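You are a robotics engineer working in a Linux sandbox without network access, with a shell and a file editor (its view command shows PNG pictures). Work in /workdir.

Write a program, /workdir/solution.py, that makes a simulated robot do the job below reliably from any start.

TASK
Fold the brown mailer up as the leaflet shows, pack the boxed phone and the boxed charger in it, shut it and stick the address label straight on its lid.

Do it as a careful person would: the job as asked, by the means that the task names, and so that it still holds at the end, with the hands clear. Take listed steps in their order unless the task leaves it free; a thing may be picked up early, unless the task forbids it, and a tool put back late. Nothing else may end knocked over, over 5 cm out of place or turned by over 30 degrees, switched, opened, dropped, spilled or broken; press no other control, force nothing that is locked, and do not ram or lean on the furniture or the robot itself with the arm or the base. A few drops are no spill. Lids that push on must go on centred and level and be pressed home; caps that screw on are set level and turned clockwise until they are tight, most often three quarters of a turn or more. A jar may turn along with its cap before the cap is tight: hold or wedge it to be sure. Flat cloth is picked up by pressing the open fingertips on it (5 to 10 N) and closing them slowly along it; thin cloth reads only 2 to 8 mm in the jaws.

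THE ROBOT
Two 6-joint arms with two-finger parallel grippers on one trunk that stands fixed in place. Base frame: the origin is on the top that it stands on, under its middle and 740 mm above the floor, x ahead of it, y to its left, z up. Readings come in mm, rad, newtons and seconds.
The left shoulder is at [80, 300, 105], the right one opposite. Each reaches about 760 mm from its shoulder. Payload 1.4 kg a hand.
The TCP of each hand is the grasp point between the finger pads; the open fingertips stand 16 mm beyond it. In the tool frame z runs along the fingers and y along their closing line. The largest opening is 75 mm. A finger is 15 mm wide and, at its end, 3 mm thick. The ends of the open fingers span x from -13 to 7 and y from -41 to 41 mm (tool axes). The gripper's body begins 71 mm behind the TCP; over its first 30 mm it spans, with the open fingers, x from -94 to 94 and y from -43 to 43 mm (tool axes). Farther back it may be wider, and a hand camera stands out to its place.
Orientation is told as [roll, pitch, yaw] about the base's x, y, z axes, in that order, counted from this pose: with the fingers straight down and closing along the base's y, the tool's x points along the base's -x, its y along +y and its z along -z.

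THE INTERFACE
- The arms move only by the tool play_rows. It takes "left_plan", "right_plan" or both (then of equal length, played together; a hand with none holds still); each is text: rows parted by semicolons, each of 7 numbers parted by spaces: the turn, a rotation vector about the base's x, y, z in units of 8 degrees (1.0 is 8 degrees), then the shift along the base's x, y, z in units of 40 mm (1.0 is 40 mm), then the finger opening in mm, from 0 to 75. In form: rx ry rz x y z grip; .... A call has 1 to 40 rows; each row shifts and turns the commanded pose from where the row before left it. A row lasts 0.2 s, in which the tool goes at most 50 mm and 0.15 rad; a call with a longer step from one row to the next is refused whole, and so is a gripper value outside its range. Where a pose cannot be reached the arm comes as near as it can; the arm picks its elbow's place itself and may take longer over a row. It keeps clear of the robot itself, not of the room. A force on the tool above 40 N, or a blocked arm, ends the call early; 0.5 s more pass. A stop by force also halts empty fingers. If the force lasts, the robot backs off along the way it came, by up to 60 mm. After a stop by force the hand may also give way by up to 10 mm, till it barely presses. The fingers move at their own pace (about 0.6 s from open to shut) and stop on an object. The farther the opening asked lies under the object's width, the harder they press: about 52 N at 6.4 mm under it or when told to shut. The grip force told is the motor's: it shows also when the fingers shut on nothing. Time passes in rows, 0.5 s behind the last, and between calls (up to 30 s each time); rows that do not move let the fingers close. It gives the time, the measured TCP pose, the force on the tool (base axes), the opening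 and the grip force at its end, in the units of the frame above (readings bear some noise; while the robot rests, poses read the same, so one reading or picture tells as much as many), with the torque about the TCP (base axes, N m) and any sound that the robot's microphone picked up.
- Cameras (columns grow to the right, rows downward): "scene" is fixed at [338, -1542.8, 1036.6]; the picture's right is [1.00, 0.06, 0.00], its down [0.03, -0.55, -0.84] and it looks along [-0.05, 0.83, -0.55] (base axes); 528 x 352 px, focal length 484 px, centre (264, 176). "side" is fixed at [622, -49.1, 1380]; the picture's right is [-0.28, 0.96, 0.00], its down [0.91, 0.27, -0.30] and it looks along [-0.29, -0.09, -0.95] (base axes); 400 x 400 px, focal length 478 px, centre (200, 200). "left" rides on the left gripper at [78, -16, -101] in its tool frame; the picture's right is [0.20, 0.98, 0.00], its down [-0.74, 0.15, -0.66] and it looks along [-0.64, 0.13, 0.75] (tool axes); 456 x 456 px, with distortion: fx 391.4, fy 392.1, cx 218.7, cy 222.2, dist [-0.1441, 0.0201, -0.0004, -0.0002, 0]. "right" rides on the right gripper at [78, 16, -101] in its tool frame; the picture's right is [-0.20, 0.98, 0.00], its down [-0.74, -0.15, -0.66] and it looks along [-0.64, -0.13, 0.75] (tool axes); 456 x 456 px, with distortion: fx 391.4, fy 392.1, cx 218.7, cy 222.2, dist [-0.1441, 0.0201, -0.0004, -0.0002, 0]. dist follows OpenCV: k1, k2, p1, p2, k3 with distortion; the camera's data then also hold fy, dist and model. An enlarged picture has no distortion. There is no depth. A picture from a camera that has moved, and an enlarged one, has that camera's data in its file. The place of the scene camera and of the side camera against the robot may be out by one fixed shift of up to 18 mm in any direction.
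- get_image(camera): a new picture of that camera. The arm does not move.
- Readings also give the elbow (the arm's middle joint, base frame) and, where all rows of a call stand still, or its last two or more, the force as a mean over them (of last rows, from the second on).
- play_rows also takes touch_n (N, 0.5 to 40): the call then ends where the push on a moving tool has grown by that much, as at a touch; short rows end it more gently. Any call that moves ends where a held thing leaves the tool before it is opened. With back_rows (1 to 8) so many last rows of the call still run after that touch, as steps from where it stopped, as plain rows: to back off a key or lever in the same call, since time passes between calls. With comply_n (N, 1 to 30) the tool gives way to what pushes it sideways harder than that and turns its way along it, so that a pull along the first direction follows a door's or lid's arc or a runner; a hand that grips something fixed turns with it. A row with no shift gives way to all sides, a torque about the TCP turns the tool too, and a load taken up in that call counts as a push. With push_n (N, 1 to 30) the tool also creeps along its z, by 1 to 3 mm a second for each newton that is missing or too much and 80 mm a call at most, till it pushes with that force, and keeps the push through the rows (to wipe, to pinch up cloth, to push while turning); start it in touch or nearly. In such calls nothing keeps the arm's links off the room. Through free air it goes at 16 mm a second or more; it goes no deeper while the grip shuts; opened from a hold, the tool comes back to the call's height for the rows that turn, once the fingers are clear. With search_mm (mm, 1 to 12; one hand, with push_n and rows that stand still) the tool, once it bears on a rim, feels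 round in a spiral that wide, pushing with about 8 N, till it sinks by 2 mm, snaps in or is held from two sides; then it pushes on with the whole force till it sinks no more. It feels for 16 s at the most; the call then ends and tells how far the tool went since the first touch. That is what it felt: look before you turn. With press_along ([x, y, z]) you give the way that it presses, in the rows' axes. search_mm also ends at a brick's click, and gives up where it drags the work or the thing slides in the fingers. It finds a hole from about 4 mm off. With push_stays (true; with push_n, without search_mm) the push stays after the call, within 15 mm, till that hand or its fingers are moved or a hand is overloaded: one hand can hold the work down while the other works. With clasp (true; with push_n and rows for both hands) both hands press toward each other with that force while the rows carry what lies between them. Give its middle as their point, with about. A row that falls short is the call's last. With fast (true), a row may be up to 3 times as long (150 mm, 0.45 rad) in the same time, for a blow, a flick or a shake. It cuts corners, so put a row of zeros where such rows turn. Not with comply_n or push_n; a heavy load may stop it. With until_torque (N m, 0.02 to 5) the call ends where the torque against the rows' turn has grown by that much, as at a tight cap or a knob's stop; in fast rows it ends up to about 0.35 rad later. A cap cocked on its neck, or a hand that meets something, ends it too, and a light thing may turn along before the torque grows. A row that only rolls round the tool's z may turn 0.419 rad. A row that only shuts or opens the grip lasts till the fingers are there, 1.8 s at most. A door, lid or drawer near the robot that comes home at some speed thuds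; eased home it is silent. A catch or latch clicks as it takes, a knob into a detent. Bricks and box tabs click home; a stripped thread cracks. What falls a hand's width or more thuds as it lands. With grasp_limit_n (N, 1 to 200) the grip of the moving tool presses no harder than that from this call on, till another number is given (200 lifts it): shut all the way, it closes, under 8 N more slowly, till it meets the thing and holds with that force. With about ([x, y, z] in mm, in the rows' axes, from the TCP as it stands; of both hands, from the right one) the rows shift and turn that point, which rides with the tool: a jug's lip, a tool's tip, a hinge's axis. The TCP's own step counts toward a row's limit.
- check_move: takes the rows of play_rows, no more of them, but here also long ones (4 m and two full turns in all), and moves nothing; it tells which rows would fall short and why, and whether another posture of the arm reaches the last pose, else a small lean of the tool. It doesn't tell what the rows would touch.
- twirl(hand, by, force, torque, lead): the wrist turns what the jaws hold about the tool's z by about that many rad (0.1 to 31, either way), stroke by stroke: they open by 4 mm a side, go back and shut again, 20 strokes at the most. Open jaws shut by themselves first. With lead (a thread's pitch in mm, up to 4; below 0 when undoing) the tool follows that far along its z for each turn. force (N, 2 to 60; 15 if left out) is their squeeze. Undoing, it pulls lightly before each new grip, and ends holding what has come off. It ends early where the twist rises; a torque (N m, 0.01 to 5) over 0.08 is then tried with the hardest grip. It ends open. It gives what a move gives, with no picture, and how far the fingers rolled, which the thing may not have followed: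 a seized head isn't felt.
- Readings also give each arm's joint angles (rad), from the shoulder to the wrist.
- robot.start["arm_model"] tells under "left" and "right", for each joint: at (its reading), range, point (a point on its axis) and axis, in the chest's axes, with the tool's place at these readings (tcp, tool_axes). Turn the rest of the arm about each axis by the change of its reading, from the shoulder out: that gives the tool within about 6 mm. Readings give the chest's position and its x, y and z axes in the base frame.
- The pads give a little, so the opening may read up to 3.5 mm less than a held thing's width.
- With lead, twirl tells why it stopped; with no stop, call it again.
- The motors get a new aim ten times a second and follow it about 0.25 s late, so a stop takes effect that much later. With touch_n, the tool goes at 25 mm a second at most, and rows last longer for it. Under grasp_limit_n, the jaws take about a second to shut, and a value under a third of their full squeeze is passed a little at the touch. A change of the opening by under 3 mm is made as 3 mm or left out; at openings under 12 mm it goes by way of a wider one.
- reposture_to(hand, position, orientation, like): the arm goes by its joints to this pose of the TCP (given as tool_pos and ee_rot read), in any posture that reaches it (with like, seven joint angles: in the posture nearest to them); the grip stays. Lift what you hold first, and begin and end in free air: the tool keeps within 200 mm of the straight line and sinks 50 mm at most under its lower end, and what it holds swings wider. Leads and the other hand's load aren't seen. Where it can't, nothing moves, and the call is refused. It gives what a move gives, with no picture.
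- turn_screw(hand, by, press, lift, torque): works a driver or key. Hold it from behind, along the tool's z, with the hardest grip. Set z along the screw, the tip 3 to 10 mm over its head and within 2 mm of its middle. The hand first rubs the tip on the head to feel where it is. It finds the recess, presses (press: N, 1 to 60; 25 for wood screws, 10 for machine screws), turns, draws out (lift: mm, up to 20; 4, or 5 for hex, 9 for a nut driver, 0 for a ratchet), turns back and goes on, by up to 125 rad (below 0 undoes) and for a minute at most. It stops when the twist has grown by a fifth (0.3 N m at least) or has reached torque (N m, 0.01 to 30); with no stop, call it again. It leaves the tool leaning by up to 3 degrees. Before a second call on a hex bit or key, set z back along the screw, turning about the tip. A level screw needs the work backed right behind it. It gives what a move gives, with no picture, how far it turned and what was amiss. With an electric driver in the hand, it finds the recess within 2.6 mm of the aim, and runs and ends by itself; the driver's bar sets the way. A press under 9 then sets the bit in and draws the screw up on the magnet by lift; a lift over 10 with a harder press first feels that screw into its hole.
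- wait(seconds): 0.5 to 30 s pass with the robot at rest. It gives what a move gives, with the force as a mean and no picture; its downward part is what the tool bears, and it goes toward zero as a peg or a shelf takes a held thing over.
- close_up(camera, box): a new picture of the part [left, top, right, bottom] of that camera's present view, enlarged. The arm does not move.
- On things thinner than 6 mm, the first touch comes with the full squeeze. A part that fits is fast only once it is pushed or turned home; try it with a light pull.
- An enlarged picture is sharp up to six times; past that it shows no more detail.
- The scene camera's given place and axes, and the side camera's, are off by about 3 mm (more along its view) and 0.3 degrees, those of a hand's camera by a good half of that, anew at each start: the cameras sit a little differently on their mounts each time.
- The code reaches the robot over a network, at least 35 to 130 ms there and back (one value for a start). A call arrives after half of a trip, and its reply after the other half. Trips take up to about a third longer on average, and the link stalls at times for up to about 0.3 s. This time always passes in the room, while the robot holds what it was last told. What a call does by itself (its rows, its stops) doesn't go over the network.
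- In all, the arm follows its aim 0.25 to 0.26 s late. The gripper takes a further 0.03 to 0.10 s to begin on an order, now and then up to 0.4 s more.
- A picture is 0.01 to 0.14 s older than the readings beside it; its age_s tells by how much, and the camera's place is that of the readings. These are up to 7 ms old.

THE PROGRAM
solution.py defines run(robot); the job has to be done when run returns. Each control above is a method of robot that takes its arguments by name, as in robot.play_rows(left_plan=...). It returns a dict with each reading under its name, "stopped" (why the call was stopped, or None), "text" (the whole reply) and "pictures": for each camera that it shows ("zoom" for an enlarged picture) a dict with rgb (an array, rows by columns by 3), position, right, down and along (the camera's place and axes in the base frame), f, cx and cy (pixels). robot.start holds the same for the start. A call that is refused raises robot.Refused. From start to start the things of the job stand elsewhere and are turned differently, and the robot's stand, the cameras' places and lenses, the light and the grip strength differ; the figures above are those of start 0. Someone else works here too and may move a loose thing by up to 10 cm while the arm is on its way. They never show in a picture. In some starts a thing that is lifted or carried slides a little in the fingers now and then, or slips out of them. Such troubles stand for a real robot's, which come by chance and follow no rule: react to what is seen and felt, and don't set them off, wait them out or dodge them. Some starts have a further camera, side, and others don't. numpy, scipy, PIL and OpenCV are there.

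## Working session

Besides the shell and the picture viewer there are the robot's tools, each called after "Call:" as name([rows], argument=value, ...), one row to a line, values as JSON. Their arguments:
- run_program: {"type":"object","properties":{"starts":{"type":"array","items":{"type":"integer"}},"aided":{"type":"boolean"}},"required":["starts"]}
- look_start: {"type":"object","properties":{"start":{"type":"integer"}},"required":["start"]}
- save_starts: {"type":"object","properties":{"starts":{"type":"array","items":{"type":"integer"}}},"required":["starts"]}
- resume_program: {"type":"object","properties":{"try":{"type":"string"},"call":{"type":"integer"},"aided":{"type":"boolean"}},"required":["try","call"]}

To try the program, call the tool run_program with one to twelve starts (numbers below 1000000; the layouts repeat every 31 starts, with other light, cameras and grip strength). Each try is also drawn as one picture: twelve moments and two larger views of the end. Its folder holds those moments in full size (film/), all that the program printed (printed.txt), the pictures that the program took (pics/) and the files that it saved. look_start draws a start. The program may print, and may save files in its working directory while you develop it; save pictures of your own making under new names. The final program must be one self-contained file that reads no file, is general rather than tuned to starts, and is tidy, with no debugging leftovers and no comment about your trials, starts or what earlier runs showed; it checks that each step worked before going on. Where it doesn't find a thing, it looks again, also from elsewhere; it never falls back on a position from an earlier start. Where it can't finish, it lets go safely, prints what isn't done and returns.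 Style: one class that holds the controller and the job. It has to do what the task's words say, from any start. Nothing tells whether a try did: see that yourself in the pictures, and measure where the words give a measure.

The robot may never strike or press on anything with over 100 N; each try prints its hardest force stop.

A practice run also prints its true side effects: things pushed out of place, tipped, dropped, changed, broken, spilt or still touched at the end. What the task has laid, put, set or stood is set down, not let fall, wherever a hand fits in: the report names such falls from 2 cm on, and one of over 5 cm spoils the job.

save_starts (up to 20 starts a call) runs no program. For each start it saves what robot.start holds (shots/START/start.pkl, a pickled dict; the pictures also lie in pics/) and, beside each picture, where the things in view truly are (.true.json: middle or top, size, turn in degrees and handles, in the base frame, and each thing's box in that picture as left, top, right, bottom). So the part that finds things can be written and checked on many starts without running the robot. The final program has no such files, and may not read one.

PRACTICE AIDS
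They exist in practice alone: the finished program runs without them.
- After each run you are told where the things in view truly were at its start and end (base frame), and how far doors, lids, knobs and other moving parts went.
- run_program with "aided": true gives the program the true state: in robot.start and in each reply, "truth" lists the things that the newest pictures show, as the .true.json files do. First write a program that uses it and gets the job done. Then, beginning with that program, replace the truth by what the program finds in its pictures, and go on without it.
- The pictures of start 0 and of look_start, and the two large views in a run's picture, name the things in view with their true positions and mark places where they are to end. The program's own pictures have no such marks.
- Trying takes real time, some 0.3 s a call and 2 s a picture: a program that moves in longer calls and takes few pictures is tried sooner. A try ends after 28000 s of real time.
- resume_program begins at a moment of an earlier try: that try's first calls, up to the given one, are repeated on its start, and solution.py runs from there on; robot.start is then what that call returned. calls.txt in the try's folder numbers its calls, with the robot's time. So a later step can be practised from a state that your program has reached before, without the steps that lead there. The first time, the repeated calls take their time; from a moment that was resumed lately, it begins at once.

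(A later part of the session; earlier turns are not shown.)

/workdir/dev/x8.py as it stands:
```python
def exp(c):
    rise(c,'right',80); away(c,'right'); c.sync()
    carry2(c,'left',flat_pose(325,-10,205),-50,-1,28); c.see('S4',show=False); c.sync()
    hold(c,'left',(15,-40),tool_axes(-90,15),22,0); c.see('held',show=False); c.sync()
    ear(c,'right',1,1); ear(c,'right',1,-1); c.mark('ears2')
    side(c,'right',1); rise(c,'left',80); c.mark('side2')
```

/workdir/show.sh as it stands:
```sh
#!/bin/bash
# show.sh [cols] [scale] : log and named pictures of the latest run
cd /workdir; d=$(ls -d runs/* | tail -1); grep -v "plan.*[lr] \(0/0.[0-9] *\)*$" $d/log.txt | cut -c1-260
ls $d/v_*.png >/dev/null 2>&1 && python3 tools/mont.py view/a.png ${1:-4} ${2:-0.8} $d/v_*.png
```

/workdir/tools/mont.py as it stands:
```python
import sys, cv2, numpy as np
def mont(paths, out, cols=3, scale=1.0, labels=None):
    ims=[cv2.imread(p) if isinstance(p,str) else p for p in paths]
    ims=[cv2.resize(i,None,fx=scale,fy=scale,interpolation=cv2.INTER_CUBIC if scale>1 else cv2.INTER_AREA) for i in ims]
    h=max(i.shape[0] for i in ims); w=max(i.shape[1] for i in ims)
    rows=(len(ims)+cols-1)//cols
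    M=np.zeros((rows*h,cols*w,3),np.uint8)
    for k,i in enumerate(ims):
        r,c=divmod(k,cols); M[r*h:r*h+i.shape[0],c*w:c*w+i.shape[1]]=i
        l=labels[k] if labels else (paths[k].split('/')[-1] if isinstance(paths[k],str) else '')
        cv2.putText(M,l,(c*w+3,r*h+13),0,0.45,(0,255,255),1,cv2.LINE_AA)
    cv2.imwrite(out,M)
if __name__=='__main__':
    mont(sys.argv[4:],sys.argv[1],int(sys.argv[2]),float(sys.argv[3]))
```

```bash
cd /workdir && ./show.sh 4 0.8 | sed -E 's/ [a-z]+-=[-0-9?]+//g; s/ flap=[-0-9?]*//'
```

```text
  carry trouble [0, 0, 0]
  T#228 S4 [320. -12.   2.] -155 0 back=88 front=90 lid=-19 be+=-39? fe+=-32
#231 377s hold l tip[ 15.  -40.4   3.2] lag[0.  0.4 3.8] rl0 F[ 0.9 -1.2 20.4] w0.0
  T#232 held [320. -12.   2.] -155 0 back=88 front=90 lid=-19 be+=-39? fe+=-32
#236 389s ear r tip[36.8 63.2 24.9] lag[ 4.4 -0.2  0.9] rl1 F[-4.4  0.8  0.8] w0.0
  T#237 ear [320. -12.   2.] -155 0 back=88 front=90 lid=-19? be+=-39 fe+=163
  T#240 ear off [321. -12.   2.] -155 0 back=88 front=90 lid=-19? be+=-38? fe+=98
  plan be+ r 0/0.0 0/0.0 0/0.0 0/0.0 0/0.0 0/0.0 0/0.0 0/0.0 3/1.1 0/0.4 0/0.0
#245 418s ear r tip[-37.   64.6  25.1] lag[-3.  -3.4  1.5] rl1 F[ 2.9 -0.5  0.6] w0.0
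  T#246 ear [321. -12.   2.] -155 0 back=88 front=90 lid=-19? be+=149 fe+=98
  T#249 ear off [321. -12.   2.] -155 0 back=88 front=90 lid=-19? be+=88 fe+=98
MARK ears2 250
#252 443s raised r tip[ 15.9 112.4 103.4] lag[-0.9 -0.6  1. ] rl1 F[-2.8  2.6 -0.3] w0.0
  T#253 raised [321. -12.   2.] -155 0 back=88 front=90 lid=-19? be+=88? fe+=98 i+=5 o+=85 r+=6
#255 446s roll r tip[ 13.6 103.   75.8] lag[ 2.4  3.1 -5.1] rl2 F[-1.   1.1  3.8] w56.8
  T#256 roll94 [321. -12.   2.] -155 0 back=88? front=90 lid=-19? be+=90 fe+=98 i+=13 o+=90 r+=29
#257 447s roll r tip[13.8 91.6 61.3] lag[ 2.9  4.1 -3.9] rl2 F[-3.1  2.8  2.6] w54.0
  T#258 roll78 [321. -12.   2.] -155 0 back=88? front=90 lid=-19? be+=90 fe+=98 i+=13 o+=90 r+=62
#259 449s roll r tip[14.5 90.5 52.1] lag[ 2.5  2.9 -3.8] rl2 F[-3.2  0.7  2.5] w48.7
  T#260 roll62 [321. -12.   2.] -155 0 back=88? front=90 lid=-19? be+=90 fe+=98 i+=10 o+=90 r+=87
#262 451s roll r tip[13.2 90.3 39.4] lag[ 5.4  6.  -5.6] rl3 F[-2.9 -2.6  3.6] w43.0
  T#263 roll44 [321. -12.   2.] -155 0 back=88? front=90 lid=-19? be+=90 fe+=97 i+=24 o+=90 r+=99
#264 452s roll r tip[13.4 93.1 24.9] lag[ 5.4  6.1 -4.3] rl3 F[-0.3 -0.2  2.9] w34.6
  T#265 roll27 [321. -12.   2.] -155 0 back=88? front=90 lid=-19? be+=90 fe+=94 i+=48 o+=90 r+=99
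#266 454s roll r tip[14.3 95.4 15. ] lag[ 4.5  6.9 -3.5] rl3 F[1.3 0.7 4.4] w28.1
  T#267 roll15 [321. -12.   2.] -155 0 back=88? front=90 lid=-19? be+=90 fe+=92 i+=61 o+=90 r+=99
#268 455s squeeze r tip[13.7 96.2 15.9] lag[1.3 9.3 0.1] rl3 F[ 2.9 -0.6 -1.4] w26.0
  T#269 squeeze [321. -12.   2.] -155 0 back=88 front=90 lid=-19? be+=90 fe+=90 i+=63 o+=89 r+=98
#270 458s up r tip[16.  99.1 25.7] lag[-1.   6.4  2.3] rl2 F[ 0.1 -1.9 -5. ] w22.6
  T#271 up [320. -13.   2.] -156 0 back=88 front=90 lid=-19? be+=90 fe+=90 i+=67 o+=89 r+=95
#273 461s down r tip[14.4 98.3 18.6] lag[ 0.6  7.2 -4.6] rl3 F[ 3.1 -1.8 12.1] w24.5
  T#274 down [320. -13.   2.] -156 0 back=88 front=90 lid=-19? be+=90 fe+=90 i+=67 o+=89 r+=95
  T#277 off [320. -13.   2.] -156 0 back=88 front=90 lid=-19? be+=88 fe+=89 i+=38 o+=56 r+=60
MARK side2 279
```

```bash
cd /workdir && ls && wc -l src/* dev/h.py dev/x8.py dev/x9.py && cat mk.sh show.sh && cat src/a_head.py
```

```text
__pycache__
dev
mk.sh
old
pics
runs
shots
show.sh
solution.py
src
start0
tools
view
  181 src/a_head.py
  176 src/b_arm.py
  138 src/c_plan.py
   84 src/z_dev.py
  162 dev/h.py
    6 dev/x8.py
   34 dev/x9.py
  781 total
#!/bin/bash
# mk.sh experiment.py [mark file]
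cd /workdir; cat src/[a-y]_*.py src/z_dev.py dev/h.py $1 > solution.py
if [ -n "$2" ]; then echo "STATE='$(tail -1 $2)'" >> solution.py; echo "resume $(dirname $2) call $(head -1 $2)"; fi
python3 -m py_compile solution.py
#!/bin/bash
# show.sh [cols] [scale] : log and named pictures of the latest run
cd /workdir; d=$(ls -d runs/* | tail -1); grep -v "plan.*[lr] \(0/0.[0-9] *\)*$" $d/log.txt | cut -c1-260
ls $d/v_*.png >/dev/null 2>&1 && python3 tools/mont.py view/a.png ${1:-4} ${2:-0.8} $d/v_*.png
"""Folds a roll-end mailer, packs a phone and a charger in it, shuts it and labels it.

Lengths are in mm and angles in degrees; joint angles alone are in radians. Poses are 4 x 4 matrices.
The mailer's frame has its origin under the middle of its floor, X toward the front wall and Z up.
"""
import cv2
import numpy as np
from scipy.ndimage import map_coordinates

HANDS = ('left', 'right')
OTHER = {'left': 'right', 'right': 'left'}
JOINTS = [0, 1, 3, 4, 5, 6]
TOOL_DOWN = np.diag([-1.0, 1.0, -1.0])
UP = np.array([0.0, 0.0, 1.0])
TIP = np.array([-3.0, 0.0, 16.0])
SAG_PER_NM = np.array([0.0, 0.14, 0.14, 0.55, 0.55, 0.0])

# The hand as balls (x, y, z, radius) in the tool's frame: one shut finger, from its tip back, and the rest.
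FINGER = np.array([(1, 2, 12, 4), (-2, 3, -2, 7), (0, 6, -18, 8), (-24, 5, -18, 6), (-2, 10, -36, 10),
                   (-24, 10, -36, 10), (-44, 8, -36, 8), (-6, 14, -58, 13), (-32, 14, -58, 13), (-58, 14, -60, 13),
                   (-84, 14, -64, 12)], float)
PALM = np.array([(x, y, -83, 13) for x in (-5, -44, -83) for y in (-31, 0, 31)]
                + [(-44, 0, z, 30) for z in (-115, -145, -175)] + [(-82, 0, -110, 16), (15, 0, -120, 8),
                                                                   (45, 0, -118, 10)], float)
HAND_CAMERA = (83.0, 16.0, -112.0, 18.0)

CARD = 3.0
# Each panel: parent, a point of its crease, the axis that folds it inward, and its outline in the flat blank.
PANELS = {
    'floor': (None, None, None, [(66.4, 108.2), (-66.4, 108.2), (-66.4, -108.2), (66.4, -108.2)]),
    'front': ('floor', (66.4, 0), (0, -1), [(66.4, -105), (129.3, -105), (129.3, 105), (66.4, 105)]),
    'back': ('floor', (-66.4, 0), (0, 1), [(-66.4, 105), (-129.3, 105), (-129.3, -105), (-66.4, -105)]),
    'lid': ('back', (-129.3, 0), (0, 1), [(-129.3, 97), (-259, 97), (-259, -97), (-129.3, -97)]),
    'flap': ('lid', (-259, 0), (0, 1), [(-259, 92.5), (-296, 92.5), (-310, 86), (-315.7, 72),
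                                        (-315.7, -72), (-310, -86), (-296, -92.5), (-259, -92.5)]),
}
for side in (1, -1):
    ear = [(69.3, 104.8), (127, 104.8), (125, 141.7), (111.3, 167), (69.3, 167)]
    for name, parent, crease, outline in (
            ('front ear', 'front', 104.8, ear),
            ('back ear', 'back', 104.8, [(-x, y) for x, y in ear[::-1]]),
            ('wing', 'lid', 96.4, [(-132.4, 96.4), (-134, 105), (-138, 114.6), (-146, 124), (-157, 133),
                                   (-186, 150.7), (-233, 150.7), (-252, 96.4)][::-1]),
            ('outer', 'floor', 108.2, [(67.9, 108.2), (67.9, 171.2), (-67.9, 171.2), (-67.9, 108.2)]),
            ('rim', ('outer', side), 171.2, [(63.6, 171.2), (63.6, 178), (-63.6, 178), (-63.6, 171.2)]),
            ('inner', ('rim', side), 178.0, [(63.6, 178), (60.7, 238.5), (-60.7, 238.5), (-63.6, 178)])):
        PANELS[name, side] = (parent, (0, side * crease), (side, 0), [(x, side * y) for x, y in outline][::side])


def vec(*values):
    return np.array(values, float)


def norm(v):
    return float(np.linalg.norm(v))


def unit(v):
    return np.asarray(v, float) / norm(v)


def sin(degrees):
    return np.sin(np.radians(degrees))


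def cos(degrees):
    return np.cos(np.radians(degrees))


def wrap(degrees, period=360.0):
    return (degrees + period / 2) % period - period / 2


def bearing(v):
    return float(np.degrees(np.arctan2(v[1], v[0])))


def rotation(vector):
    """The rotation matrix of a rotation vector in degrees."""
    return cv2.Rodrigues(np.radians(np.asarray(vector, float)))[0]


def rotation_vector(matrix):
    return np.degrees(cv2.Rodrigues(np.ascontiguousarray(matrix[:3, :3]))[0].ravel())


def pose(axes=None, place=(0, 0, 0)):
    matrix = np.eye(4)
    matrix[:3, 3] = place
    if axes is not None:
        matrix[:3, :3] = axes
    return matrix


def shift(*offset):
    return pose(None, np.ravel(offset))


def turn(vector, centre):
    """The motion that turns by a rotation vector about a point."""
    axes = rotation(vector)
    return pose(axes, centre - axes @ centre)


def flat_pose(x, y, yaw):
    return pose(rotation([0, 0, yaw]), (x, y, 0))


def yaw_of(matrix):
    return bearing(matrix[:2, 0])


def inverse(matrix):
    return pose(matrix[:3, :3].T, -matrix[:3, :3].T @ matrix[:3, 3])


def apply(matrix, points):
    return np.asarray(points, float) @ matrix[:3, :3].T + matrix[:3, 3]


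def nearest_axes(matrix):
    u, _, vt = np.linalg.svd(matrix)
    return u @ vt


def between(first, last, part):
    step = rotation_vector(last[:3, :3] @ first[:3, :3].T)
    return pose(rotation(step * part) @ first[:3, :3], first[:3, 3] + part * (last[:3, 3] - first[:3, 3]))


def tool_axes(camera, lean=0.0, roll=0.0):
    """Axes of a tool whose camera is at the given bearing.

    With lean the fingers point away from the camera's side, with roll they swing along their closing line.
    """
    return rotation([0, 0, camera + 180]) @ rotation([0, -lean, 0]) @ rotation([roll, 0, 0]) @ TOOL_DOWN


def tip_pose(axes, place, point=TIP):
    """The pose of the TCP that puts a point of the tool at a place."""
    return pose(axes, np.asarray(place, float) - axes @ np.asarray(point, float))


def panel_pose(name, folds):
    """The motion that takes a panel from the flat blank to its folded place."""
    parent, crease, axis, _ = PANELS[name]
    if parent is None:
        return np.eye(4)
    return panel_pose(parent, folds) @ turn(vec(*axis, 0) * folds.get(name, 0.0), vec(*crease, CARD / 2))


def block(frame, low, high):
    """An obstacle: the pose of a cuboid's middle, and its half sizes."""
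    low, high = np.asarray(low, float), np.asarray(high, float)
    return frame @ shift((low + high) / 2), (high - low) / 2


def gaps(balls, blocks):
    """The distance from each ball to the nearest block, below zero within it."""
    frames, halves = blocks
    local = np.einsum('bji,bkj->bki', frames[:, :3, :3], balls[None, :, :3] - frames[:, None, :3, 3])
    beyond = abs(local) - halves[:, None]
    distance = np.sqrt((np.maximum(beyond, 0) ** 2).sum(2)) + np.minimum(beyond.max(2), 0)
    return distance.min(0) - balls[:, 3]


def descend(cost, scales, steps=(1.0, 0.5, 0.25, 0.12), start=None):
    """A pattern search for the cheapest point; entries of scale zero stay as they are."""
    point = np.zeros(len(scales)) if start is None else np.array(start, float)
    best = cost(point)
    for step in steps:
        moves = [sign * step * row for row in np.diag(scales) if row.any() for sign in (1, -1)]
        improved = best > 1e-9
        while improved:
            improved = False
            for move in moves:
                value = cost(point + move)
                if value < best - 1e-6:
                    point, best, improved = point + move, value, True
    return point, best
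```

```bash
cd /workdir && cat src/b_arm.py src/c_plan.py src/z_dev.py
```

```text
class MailerJob:
    """The controller of both arms, what they see, and the job."""

    def __init__(self, robot):
        self.robot = robot
        self.reading = robot.start
        self.arms = {hand: self.arm_geometry(robot.start['arm_model'][hand]) for hand in HANDS}
        self.joint_offset = {hand: vec(0, -1.3, -0.4, -0.4, 0, 0) for hand in HANDS}
        self.grip = {hand: float(np.clip(robot.start[hand + '_gripper_width'], 0, 75)) for hand in HANDS}
        self.aim, self.sent = {}, {}
        self.anchor(*HANDS)
        self.box = np.eye(4)
        self.folds = {name: 0.0 for name in PANELS if name != 'floor'}
        self.edge = None
        self.things = {}
        self.random = np.random.default_rng(0)

    # ---------------------------------------------------------------- kinematics

    def arm_geometry(self, model):
        """The arm's axes and links in the posture nearest to the model's that points the tool straight down."""
        chest = vec(*self.reading['chest position'])
        arm = {'at': np.array(model['at'])[JOINTS], 'range': np.array(model['range'])[JOINTS],
               'point': np.array(model['point'])[JOINTS] + chest,
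               'axis': np.array([unit(model['axis'][j]) for j in JOINTS]),
               'tool': pose(nearest_axes(np.array(model['tool_axes']).T), model['tcp'] + chest)}
        home = vec(0, *arm['at'][1:3], np.pi - arm['at'][1:3].sum(), np.pi / 2, 0)
        links = self.links(arm, home)
        point = np.array([apply(link, p) for link, p in zip(links, arm['point'])])
        axis = np.array([link[:3, :3] @ a for link, a in zip(links, arm['axis'])])
        tool = links[-1] @ arm['tool']
        wrist = vec(point[5, 0], point[5, 1], point[4, 2])
        plane = [complex(p[0] - point[0, 0], p[2]) for p in (point[1], point[2], point[3], wrist)]
        return dict(arm, at=home, point=point, axis=axis, tool=tool, plane=plane, wrist=apply(inverse(tool), wrist))

    @staticmethod
    def links(arm, joints):
        motion, links = np.eye(4), []
        for axis, point, angle in zip(arm['axis'], arm['point'], np.degrees(joints - arm['at'])):
            motion = motion @ turn(axis * angle, point)
            links.append(motion)
        return links

    def forward(self, hand, joints):
        arm = self.arms[hand]
        return self.links(arm, joints)[-1] @ arm['tool']

    def solve(self, hand, target):
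        """The joint angles of a pose, and by how many degrees they stay within their ranges."""
        arm = self.arms[hand]
        wrist = apply(target, arm['wrist']) - vec(*arm['point'][0, :2], 0)
        heading = bearing(wrist)
        m = rotation([0, 0, -heading]) @ target[:3, :3] @ TOOL_DOWN
        pitch = np.arctan2(m[0, 2], m[2, 2])
        swing = -np.arcsin(np.clip(m[1, 2], -1, 1))
        spin = np.arctan2(m[1, 0], m[1, 1])
        shoulder, elbow, knuckle, centre = arm['plane']
        upper, fore = elbow - shoulder, knuckle - elbow
        span = complex(norm(wrist[:2]), wrist[2]) + (knuckle - centre) * np.exp(-1j * pitch) - shoulder
        cosine = (abs(span) ** 2 - abs(upper) ** 2 - abs(fore) ** 2) / (2 * abs(upper) * abs(fore))
        bend = np.angle(fore / upper) + np.arccos(np.clip(cosine, -1, 1))
        lift = -np.angle(span / (upper + fore * np.exp(-1j * bend)))
        sense = np.sign([arm['axis'][0, 2], 1, 1, 1, arm['axis'][4, 0], arm['axis'][5, 2]])
        joints = arm['at'] + sense * vec(np.radians(heading), lift, bend, pitch - lift - bend, swing, spin)
        room = np.degrees(min((joints - arm['range'][:, 0]).min(), (arm['range'][:, 1] - joints).min()))
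        return joints, min(room, 100 * (0.95 - cosine))

    def sag(self, hand, joints):
        """How far the arm's own weight bends each joint beyond its reading."""
        arm = self.arms[hand]
        links, point = self.links(arm, joints), arm['point']
        middles = ((point[1] + point[2]) / 2, (point[2] + point[3]) / 2 + [40, 0, 0], point[4],
                   point[5] + [0, 0, 20], point[5] + [-5, 0, -50])
        middles = np.array([apply(link, middle) for link, middle in zip(links[1:], middles)])
        weights = 9.81e-3 * vec(1.3, 0.9, 0.45, 0.35, 0.7)
        torque = np.zeros(6)
        for j in range(1, 6):
            axis = links[j][:3, :3] @ arm['axis'][j]
            lever = weights[j - 1:] @ (middles[j - 1:] - apply(links[j], point[j]))
            torque[j] = axis[1] * lever[0] - axis[0] * lever[1]
        return SAG_PER_NM * torque

    def joint_error(self, hand, joints):
        return np.radians(self.joint_offset[hand] + self.sag(hand, joints))

    # ---------------------------------------------------------------- readings

    def joints(self, hand):
        return np.array(self.reading[hand + '_joint angles'])[JOINTS]

    def read_pose(self, hand):
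        roll, pitch, yaw = np.degrees(self.reading[hand + '_ee_rot'])
        axes = rotation([0, 0, yaw]) @ rotation([0, pitch, 0]) @ rotation([roll, 0, 0]) @ TOOL_DOWN
        return pose(axes, self.reading[hand + '_tool_pos'])

    def tool(self, hand):
        """Where the TCP truly is: its reading, corrected for the joints' offsets and sag."""
        joints = self.joints(hand)
        true = self.forward(hand, joints + self.joint_error(hand, joints))
        return true @ inverse(self.forward(hand, joints)) @ self.read_pose(hand)

    def tip(self, hand):
        return apply(self.tool(hand), TIP)

    def force(self, hand):
        return np.array(self.reading.get(hand + '_mean force', self.reading[hand + '_wrist_force']))

    def opening(self, hand):
        return self.reading[hand + '_gripper_width']

    # ---------------------------------------------------------------- motion

    def anchor(self, *hands):
        """Count the next rows from where the hands have got to."""
        for hand in hands:
            self.aim[hand], self.sent[hand] = self.tool(hand), self.read_pose(hand)

    def command(self, hand, target):
        """The pose to ask for so that the TCP truly gets to the target."""
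        joints, _ = self.solve(hand, target)
        asked = self.forward(hand, joints - self.joint_error(hand, joints))
        return asked @ inverse(self.forward(hand, joints)) @ target

    def play(self, hand, path, grip=None, step=25.0, rest=0, **options):
        """Take a hand through its poses, with one opening or one for each. Returns whether all rows ran."""
        path = list(path) or [self.aim[hand]]
        grips = np.broadcast_to(self.grip[hand] if grip is None else grip, len(path))
        rows = [(self.aim[hand], self.grip[hand] if np.ndim(grip) else grips[0])]
        for target, opening in zip(path, grips):
            last, was = rows[-1]
            count = max(norm((target - last)[:3, 3]) / step, norm(rotation_vector(target @ inverse(last))) / min(7, step))
            count = max(1, int(np.ceil(count - 1e-6)))
            rows += [(between(last, target, part), was + part * (opening - was))
                     for part in np.arange(1, count + 1) / count]
        rows = rows[1:] + rows[-1:] * rest
        for first in range(0, len(rows), 40):
            plan = ';'.join(self.row(hand, *row) for row in rows[first:first + 40])
            self.take(self.robot.play_rows(**{hand + '_plan': plan}, **options))
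            if self.reading['stopped'] or 'out of reach' in self.reading['text']:
                self.anchor(hand)
                return False
        return True

    def row(self, hand, target, opening):
        last = self.sent[hand]
        if not np.allclose(target, self.aim[hand], atol=1e-6):
            self.sent[hand] = self.command(hand, target)
        self.aim[hand], self.grip[hand] = target, opening
        numbers = [*rotation_vector(self.sent[hand] @ inverse(last)) / 8, *(self.sent[hand] - last)[:3, 3] / 40]
        return ' '.join(f'{number:.5f}' for number in numbers) + f' {opening:.1f}'

    def take(self, reply):
        self.reading = reply

    def move(self, hand, *path, grip=None, **options):
        return self.play(hand, path, grip, **options)

    def nudge(self, hand, offset, **options):
        return self.move(hand, shift(offset) @ self.aim[hand], **options)

    def strain(self, hand, goal, most=30.0, within=3.0, tries=3, **options):
        """Lead the command ahead of a loaded tool, by `most` mm at the most, until its tip is at the goal."""
        for _ in range(tries):
            miss = apply(goal, TIP) - self.tip(hand)
            if norm(miss) < within:
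                return True
            lead = apply(self.aim[hand], TIP) - apply(goal, TIP) + miss
            if not self.move(hand, shift(lead * most / max(most, norm(lead))) @ goal, step=6, **options):
                return False
        return norm(apply(goal, TIP) - self.tip(hand)) < within

    def press(self, hand, force, along=(0, 0, -1)):
        """Bear on what lies just below the fingers, and keep bearing on it."""
        return self.move(hand, rest=9, push_n=force, press_along=list(along), push_stays=True)

    # ---------------------------------------------------------------- keeping clear

    def balls(self, hand, target, joints, opening):
        """The hand and its arm as balls; the first four are the ends of the fingers."""
        finger = FINGER + [0, opening / 2, 0, 0]
        fingers = np.stack([finger, finger * [1, -1, 1, 1]], 1).reshape(-1, 4)
        balls = np.vstack([fingers, PALM, vec(*HAND_CAMERA) * [1, 1 if hand == 'right' else -1, 1, 1]])
        balls[:, :3] = apply(target, balls[:, :3])
        arm = self.arms[hand]
        lift, bend, pitch = np.exp(-1j * np.cumsum((joints - arm['at'])[1:4]))
        shoulder, elbow, knuckle, wrist = arm['plane']
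        upper, fore = (elbow - shoulder) * lift, (knuckle - elbow) * bend
        spots = np.r_[shoulder + upper * np.linspace(0.4, 1, 4), shoulder + upper + fore * np.linspace(0.2, 1, 5),
                      shoulder + upper + fore + (wrist - knuckle + vec(0, 62)) * pitch]
        heading = joints[0] * arm['axis'][0, 2]
        links = np.c_[arm['point'][0, :2] + np.outer(spots.real, [np.cos(heading), np.sin(heading)]), spots.imag,
                      np.full(len(spots), 40.0)]
        return np.vstack([balls, links])

    def balls_now(self, hand):
        return self.balls(hand, self.tool(hand), self.joints(hand), self.opening(hand))

    def surroundings(self, box=None, folds=None, skip=()):
        """The table, the robot's pole, the things on the table and the mailer's panels, as blocks."""
        box, folds = self.box if box is None else box, {**self.folds, **(folds or {})}
        world = np.eye(4)
        blocks = [block(world, (-500, -1500, -60), (self.edge, 1500, 0)), block(world, (-50, -50, 0), (50, 50, 900)),
                  block(world, (-500, -1500, 0), (-60, 1500, 500)), block(world, (-500, 620, 0), (1500, 900, 900))]
        blocks += [block(frame, size * [-0.5, -0.5, 0], size * [0.5, 0.5, 1])
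                   for name, (frame, size) in self.things.items() if name not in skip]
        for name, (*_, outline) in PANELS.items():
            if name not in skip:
                low, high = np.min(outline, 0), np.max(outline, 0)
                high[0] -= 25 * (name[0] == 'wing')
                blocks.append(block(box @ panel_pose(name, folds), (*low, 0), (*high, CARD)))
        return np.array([frame for frame, _ in blocks]), np.array([half for _, half in blocks])

    def clearances(self, hand, target, joints, blocks, opening, other):
        """How far each ball of an arm is from the blocks, and how far the arm is from the other one."""
        balls = self.balls(hand, target, joints, opening)
        if other is None:
            return gaps(balls, blocks), np.inf
        apart = np.linalg.norm(balls[:, None, :3] - other[:, :3], axis=2) - balls[:, 3:] - other[:, 3]
        return gaps(balls, blocks), min(apart[22:, 22:].min() - 22, apart.min())

    def trouble(self, hand, target, blocks, opening=0.0, other=None, margin=6.0):
        """Zero where the arm reaches a pose with room to spare, and the greater the less it does."""
        joints, room = self.solve(hand, target)
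        gap, apart = self.clearances(hand, target, joints, blocks, opening, other)
        return max(0.0, 4 - room) ** 2 + (np.maximum(0, margin - gap[4:]) ** 2).sum() / 4 + max(0.0, 8 - apart) ** 2 / 8

    def reach(self, hand, place, axes, give, blocks, point=TIP, also=(), **limits):
        """The pose that puts a point of the tool at a place, turned from the wished axes no more than it must be.

        `give` holds the turns about the tool's axes that count as little; `also` are shifts to be reached as well.
        Returns the pose, its trouble, and how far it departs from the wish.
        """
        give = np.asarray(give, float)

        def posed(change):
            return tip_pose(axes @ rotation(change), place, point)

        def trouble(change):
            target = posed(change)
            return sum(self.trouble(hand, shift(offset) @ target, blocks, **limits) for offset in [(0, 0, 0), *also])

        def departure(change):
            return ((change / np.maximum(give, 1e-6)) ** 2).sum()

        change, _ = descend(lambda change: trouble(change) + departure(change), np.minimum(give, 20))
        return posed(change), trouble(change), departure(change)

    def route(self, hand, first, last, blocks, other, opening):
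        """Poses through free air from one pose to another, along which every joint turns evenly; None if none."""
        weight, limits = np.degrees(vec(7, 7, 6, 4, 3.5, 2)), self.arms[hand]['range']
        ends = [np.clip(self.solve(hand, end)[0], *limits.T) for end in (first, last)]

        def steps(a, b, size):
            count = int(norm((b - a) * weight) / size) + 1
            return [a + (b - a) * (i + 1) / count for i in range(count)]

        def clearance(joints):
            gap, apart = self.clearances(hand, self.forward(hand, joints), joints, blocks, opening, other)
            return min(gap.min(), apart + 8)

        def free(a, b, margin):
            between_them = steps(a, b, 18)
            return all(clearance(q) >= min(margin, *(gap - 2 + 0.1 * norm((q - end) * weight)
                                                     for gap, end in zip(end_gaps, ends)))
                       for q in between_them[::-4] + between_them)

        def sample():
            raised = shift(*self.random.normal(0, 60, 2), self.random.uniform(0, 220)) @ between(
                first, last, np.clip(self.random.uniform(-0.3, 1.3), 0, 1))
            spread = self.random.normal(0, self.random.choice([0.1, 0.3, 0.6]), 6)
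            return np.clip(self.solve(hand, raised)[0] + spread, limits[:, 0] + 0.07, limits[:, 1] - 0.07)

        def search(margin, tries):
            if free(*ends, margin):
                return ends
            trees = [[[end]] for end in ends]
            for _ in range(tries):
                joints, reached = sample(), []
                for tree in trees:
                    way = min(tree, key=lambda way: norm((way[-1] - joints) * weight))
                    for stop in (joints, steps(way[-1], joints, 120)[0]):
                        if free(way[-1], stop, margin):
                            tree.append(way + [stop])
                            reached += [tree[-1]] * (stop is joints)
                            break
                if len(reached) == 2:
                    return shorten(reached[0] + reached[1][-2::-1], margin)
            return None

        def shorten(way, margin):
            for _ in range(3):
                way = way[:1] + [q for a, b in zip(way, way[1:]) for q in steps(a, b, 90)]
                short, k = way[:1], 0
                while k < len(way) - 1:
                    k = next(n for n in range(len(way) - 1, k, -1) if n == k + 1 or free(way[k], way[n], margin))
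                    short.append(way[k])
                way = short[::-1]
            return way[::-1]

        end_gaps = [clearance(end) for end in ends]
        way = search(24, 150) or search(12, 300) or search(4, 400)
        return way and [self.forward(hand, q) for a, b in zip(way, way[1:]) for q in steps(a, b, 42)][:-1] + [last]

    def travel(self, hand, goal, grip=None, skip=()):
        """Move a hand through free air and make up for what the arm falls short."""
        self.anchor(hand)
        opening = self.grip[hand] if grip is None else grip
        path = self.route(hand, self.aim[hand], goal, self.surroundings(skip=skip), self.balls_now(OTHER[hand]), opening)
        done = bool(path) and self.move(hand, *path, grip=grip, step=45)
        self.anchor(hand)
        if done and norm(self.tip(hand) - apply(goal, TIP)) > 2.5:
            done = self.move(hand, goal)
        return done

import pickle, base64, traceback, zlib
np.set_printoptions(precision=1, suppress=True, linewidth=200)
SKIP=('left_','right_','time','chest','right joints','left joints','hardest press','stops so far')
OFF={13:([0.5,-0.9,-0.7,0.15,1.8,-0.7],[0.08,-1.68,0.1,-1.01,-0.57,2.53])}
NAMES={'front wall':'front','back wall':'back','lid':'lid','tuck flap':'flap'}
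for w,s_ in(('left',-1),('right',1)):
    NAMES.update({w+' front ear':('front ear',s_),w+' back ear':('back ear',s_),w+' outer wall':('outer',s_),w+' wall top':('rim',s_),w+' inner wall':('inner',s_)})
def short(k): return k if isinstance(k,str) else ''.join(w[0] for w in k[0].split())+'+-'[k[1]<0]
def proj(p,X):
    Y=(np.asarray(X,float)-p['position'])@np.array([p['right'],p['down'],p['along']]).T
    return np.array([p['f']*Y[0]/Y[2]+p['cx'],p['f']*Y[1]/Y[2]+p['cy']])
class Dev(MailerJob):
    def __init__(s,robot):
        s.f=open('log.txt','w'); s.rec=[]; s.n=0; s.truth={}; s.cams=dict(robot.start.get('pictures',{})); s.shown=0
        st=None
        if 'STATE' in globals():
            st=pickle.loads(zlib.decompress(base64.b64decode(STATE)))
            s.__dict__.update(st); s.robot=robot; s.reading=robot.start
        else: MailerJob.__init__(s,robot)
        s.note(robot.start)
    def log(s,*a): print(*a,file=s.f,flush=True)
    def note(s,r):
        for t in r.get('truth',[]) or []: s.truth[t['name'].replace('brown mailer ','')]=dict(t,at=r.get('time',s.reading['time']))
    def take(s,r):
        s.n+=1; s.note(r); s.reading=r
        extra=[l for l in r['text'].split('\n') if not l.startswith(SKIP) and 'changed by as much' not in l and l.strip()]
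        if extra: s.log('   >>',' | '.join(extra)[:230])
    def command(s,h,M):
        q,room=s.solve(h,M)
        if room<s.__dict__.get('_worst',0): s._worst=room; s._wq=(h,np.degrees(q).round())
        return MailerJob.command(s,h,M)
    def play(s,h,path,grip=None,tag=None,**kw):
        s._worst=0; ok=MailerJob.play(s,h,path,grip,**kw)
        if s._worst<0: s.log('   !! limit',round(s._worst,1),*s._wq)
        if tag: s.state(tag,[h])
        if ok and 'push_n' not in kw: s.rec.append(dict(cam=None,hand=h,q=s.joints(h),sent=s.sent[h],read=s.read_pose(h),F=np.array(s.reading[h+'_wrist_force']),M=np.array(s.reading[h+'_moment'])))
        return ok
    def state(s,tag='',hands=HANDS):
        for h in hands:
            P=s.tool(h); C=s.aim[h]; R=s.box[:3,:3].T
            s.log(f"#{s.n} {s.reading['time']:.0f}s {tag} {h[0]} tip{apply(inverse(s.box),s.tip(h))} lag{R@(apply(C,TIP)-s.tip(h))} rl{norm(rotation_vector(C@inverse(P))):.0f} F{R@s.force(h)} w{s.opening(h)}")
    def keep(s,p,cam,name):
        s.rec.append(dict(cam=cam,name=name,pic=p,n=s.n,r={k:v for k,v in s.reading.items() if k not in('pictures','text','truth')},truth=dict(s.truth),box=s.box.copy(),folds=dict(s.folds)))
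        if name: s.shown+=1; cv2.imwrite(f'v_{s.shown:02d}_{name}.png',p['rgb'][:,:,::-1])
    def pic(s,cam,name=None):
        r=s.robot.get_image(camera=cam); s.n+=1; s.note(r); p=s.cams[cam]=r['pictures'][cam]; s.keep(p,cam,name); return p
    def zoom(s,cam,c,rad,name=None):
        p=s.cams[cam]; H,W=p['rgb'].shape[:2]
        u,v=proj(p,c); w=min(H/2,p['f']*rad/norm(np.array(c)-p['position'])); wx=w*W/H
        u=np.clip(u,wx,W-wx); v=np.clip(v,w,H-w)
        r=s.robot.close_up(camera=cam,box=[int(max(0,u-wx)),int(max(0,v-w)),int(min(W,u+wx)),int(min(H,v+w))]); s.n+=1; s.note(r)
        z=r['pictures']['zoom']; s.keep(z,cam+'_zoom',name); return z
    def true_box(s):
        m=s.truth['brown mailer']; y=yaw_of(s.box)
        return flat_pose(m['centre'][0],m['centre'][1],y+wrap(m['yaw']-90-y,180))
    def angles(s,tag=''):
        m=s.truth['brown mailer']; now=max(t['at'] for t in s.truth.values())
        for k,t in s.truth.items():
            if 'now' in t and k not in NAMES:
                NAMES[k]=('wing',-1 if 'left' in k else 1) if 'left' in k or 'right' in k else 'flap'
        s.log(f'  T#{s.n}',tag,np.array(m['centre']),round(yaw_of(s.true_box())),m['tilt'],' '.join(f"{short(NAMES[k])}={t['now']:.0f}{'?' if t['at']<now-1 else ''}" for k,t in sorted(s.truth.items()) if 'now' in t and abs(t['now'] or 0)>1))
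    def see(s,name,cam='side',rad=230,c=(0,0,40),show=True):
        s.zoom(cam,apply(s.box,c),rad,name if show else None); s.angles(name)
    def sync(s,**guess):
        if 'dry' in vars(type(s.robot)) and s.n>0: return
        s.box=s.true_box()
        for k,t in s.truth.items():
            if 'now' in t and k in NAMES: s.folds[NAMES[k]]=t['now']
    def route(s,h,*a,**k):
        path=MailerJob.route(s,h,*a,**k)
        if path is None: raise RuntimeError('no route '+h)
        return path
    def mark(s,name):
        s.take(s.robot.wait(seconds=0.5))
        st={k:v for k,v in s.__dict__.items() if k not in('robot','f','rec','reading','shown')}
        st['cams']={k:dict(v,rgb=np.zeros(v['rgb'].shape,np.uint8)) for k,v in s.cams.items()}
        open(f'mark_{name}.txt','w').write(f'{s.n}\n'+base64.b64encode(zlib.compress(pickle.dumps(st))).decode())
        s.log('MARK',name,s.n)
def run(robot):
    c=Dev(robot)
    try: exp(c)
    except Exception: c.log(traceback.format_exc())
    finally: pickle.dump(c.rec,open('rec.pkl','wb'))
```

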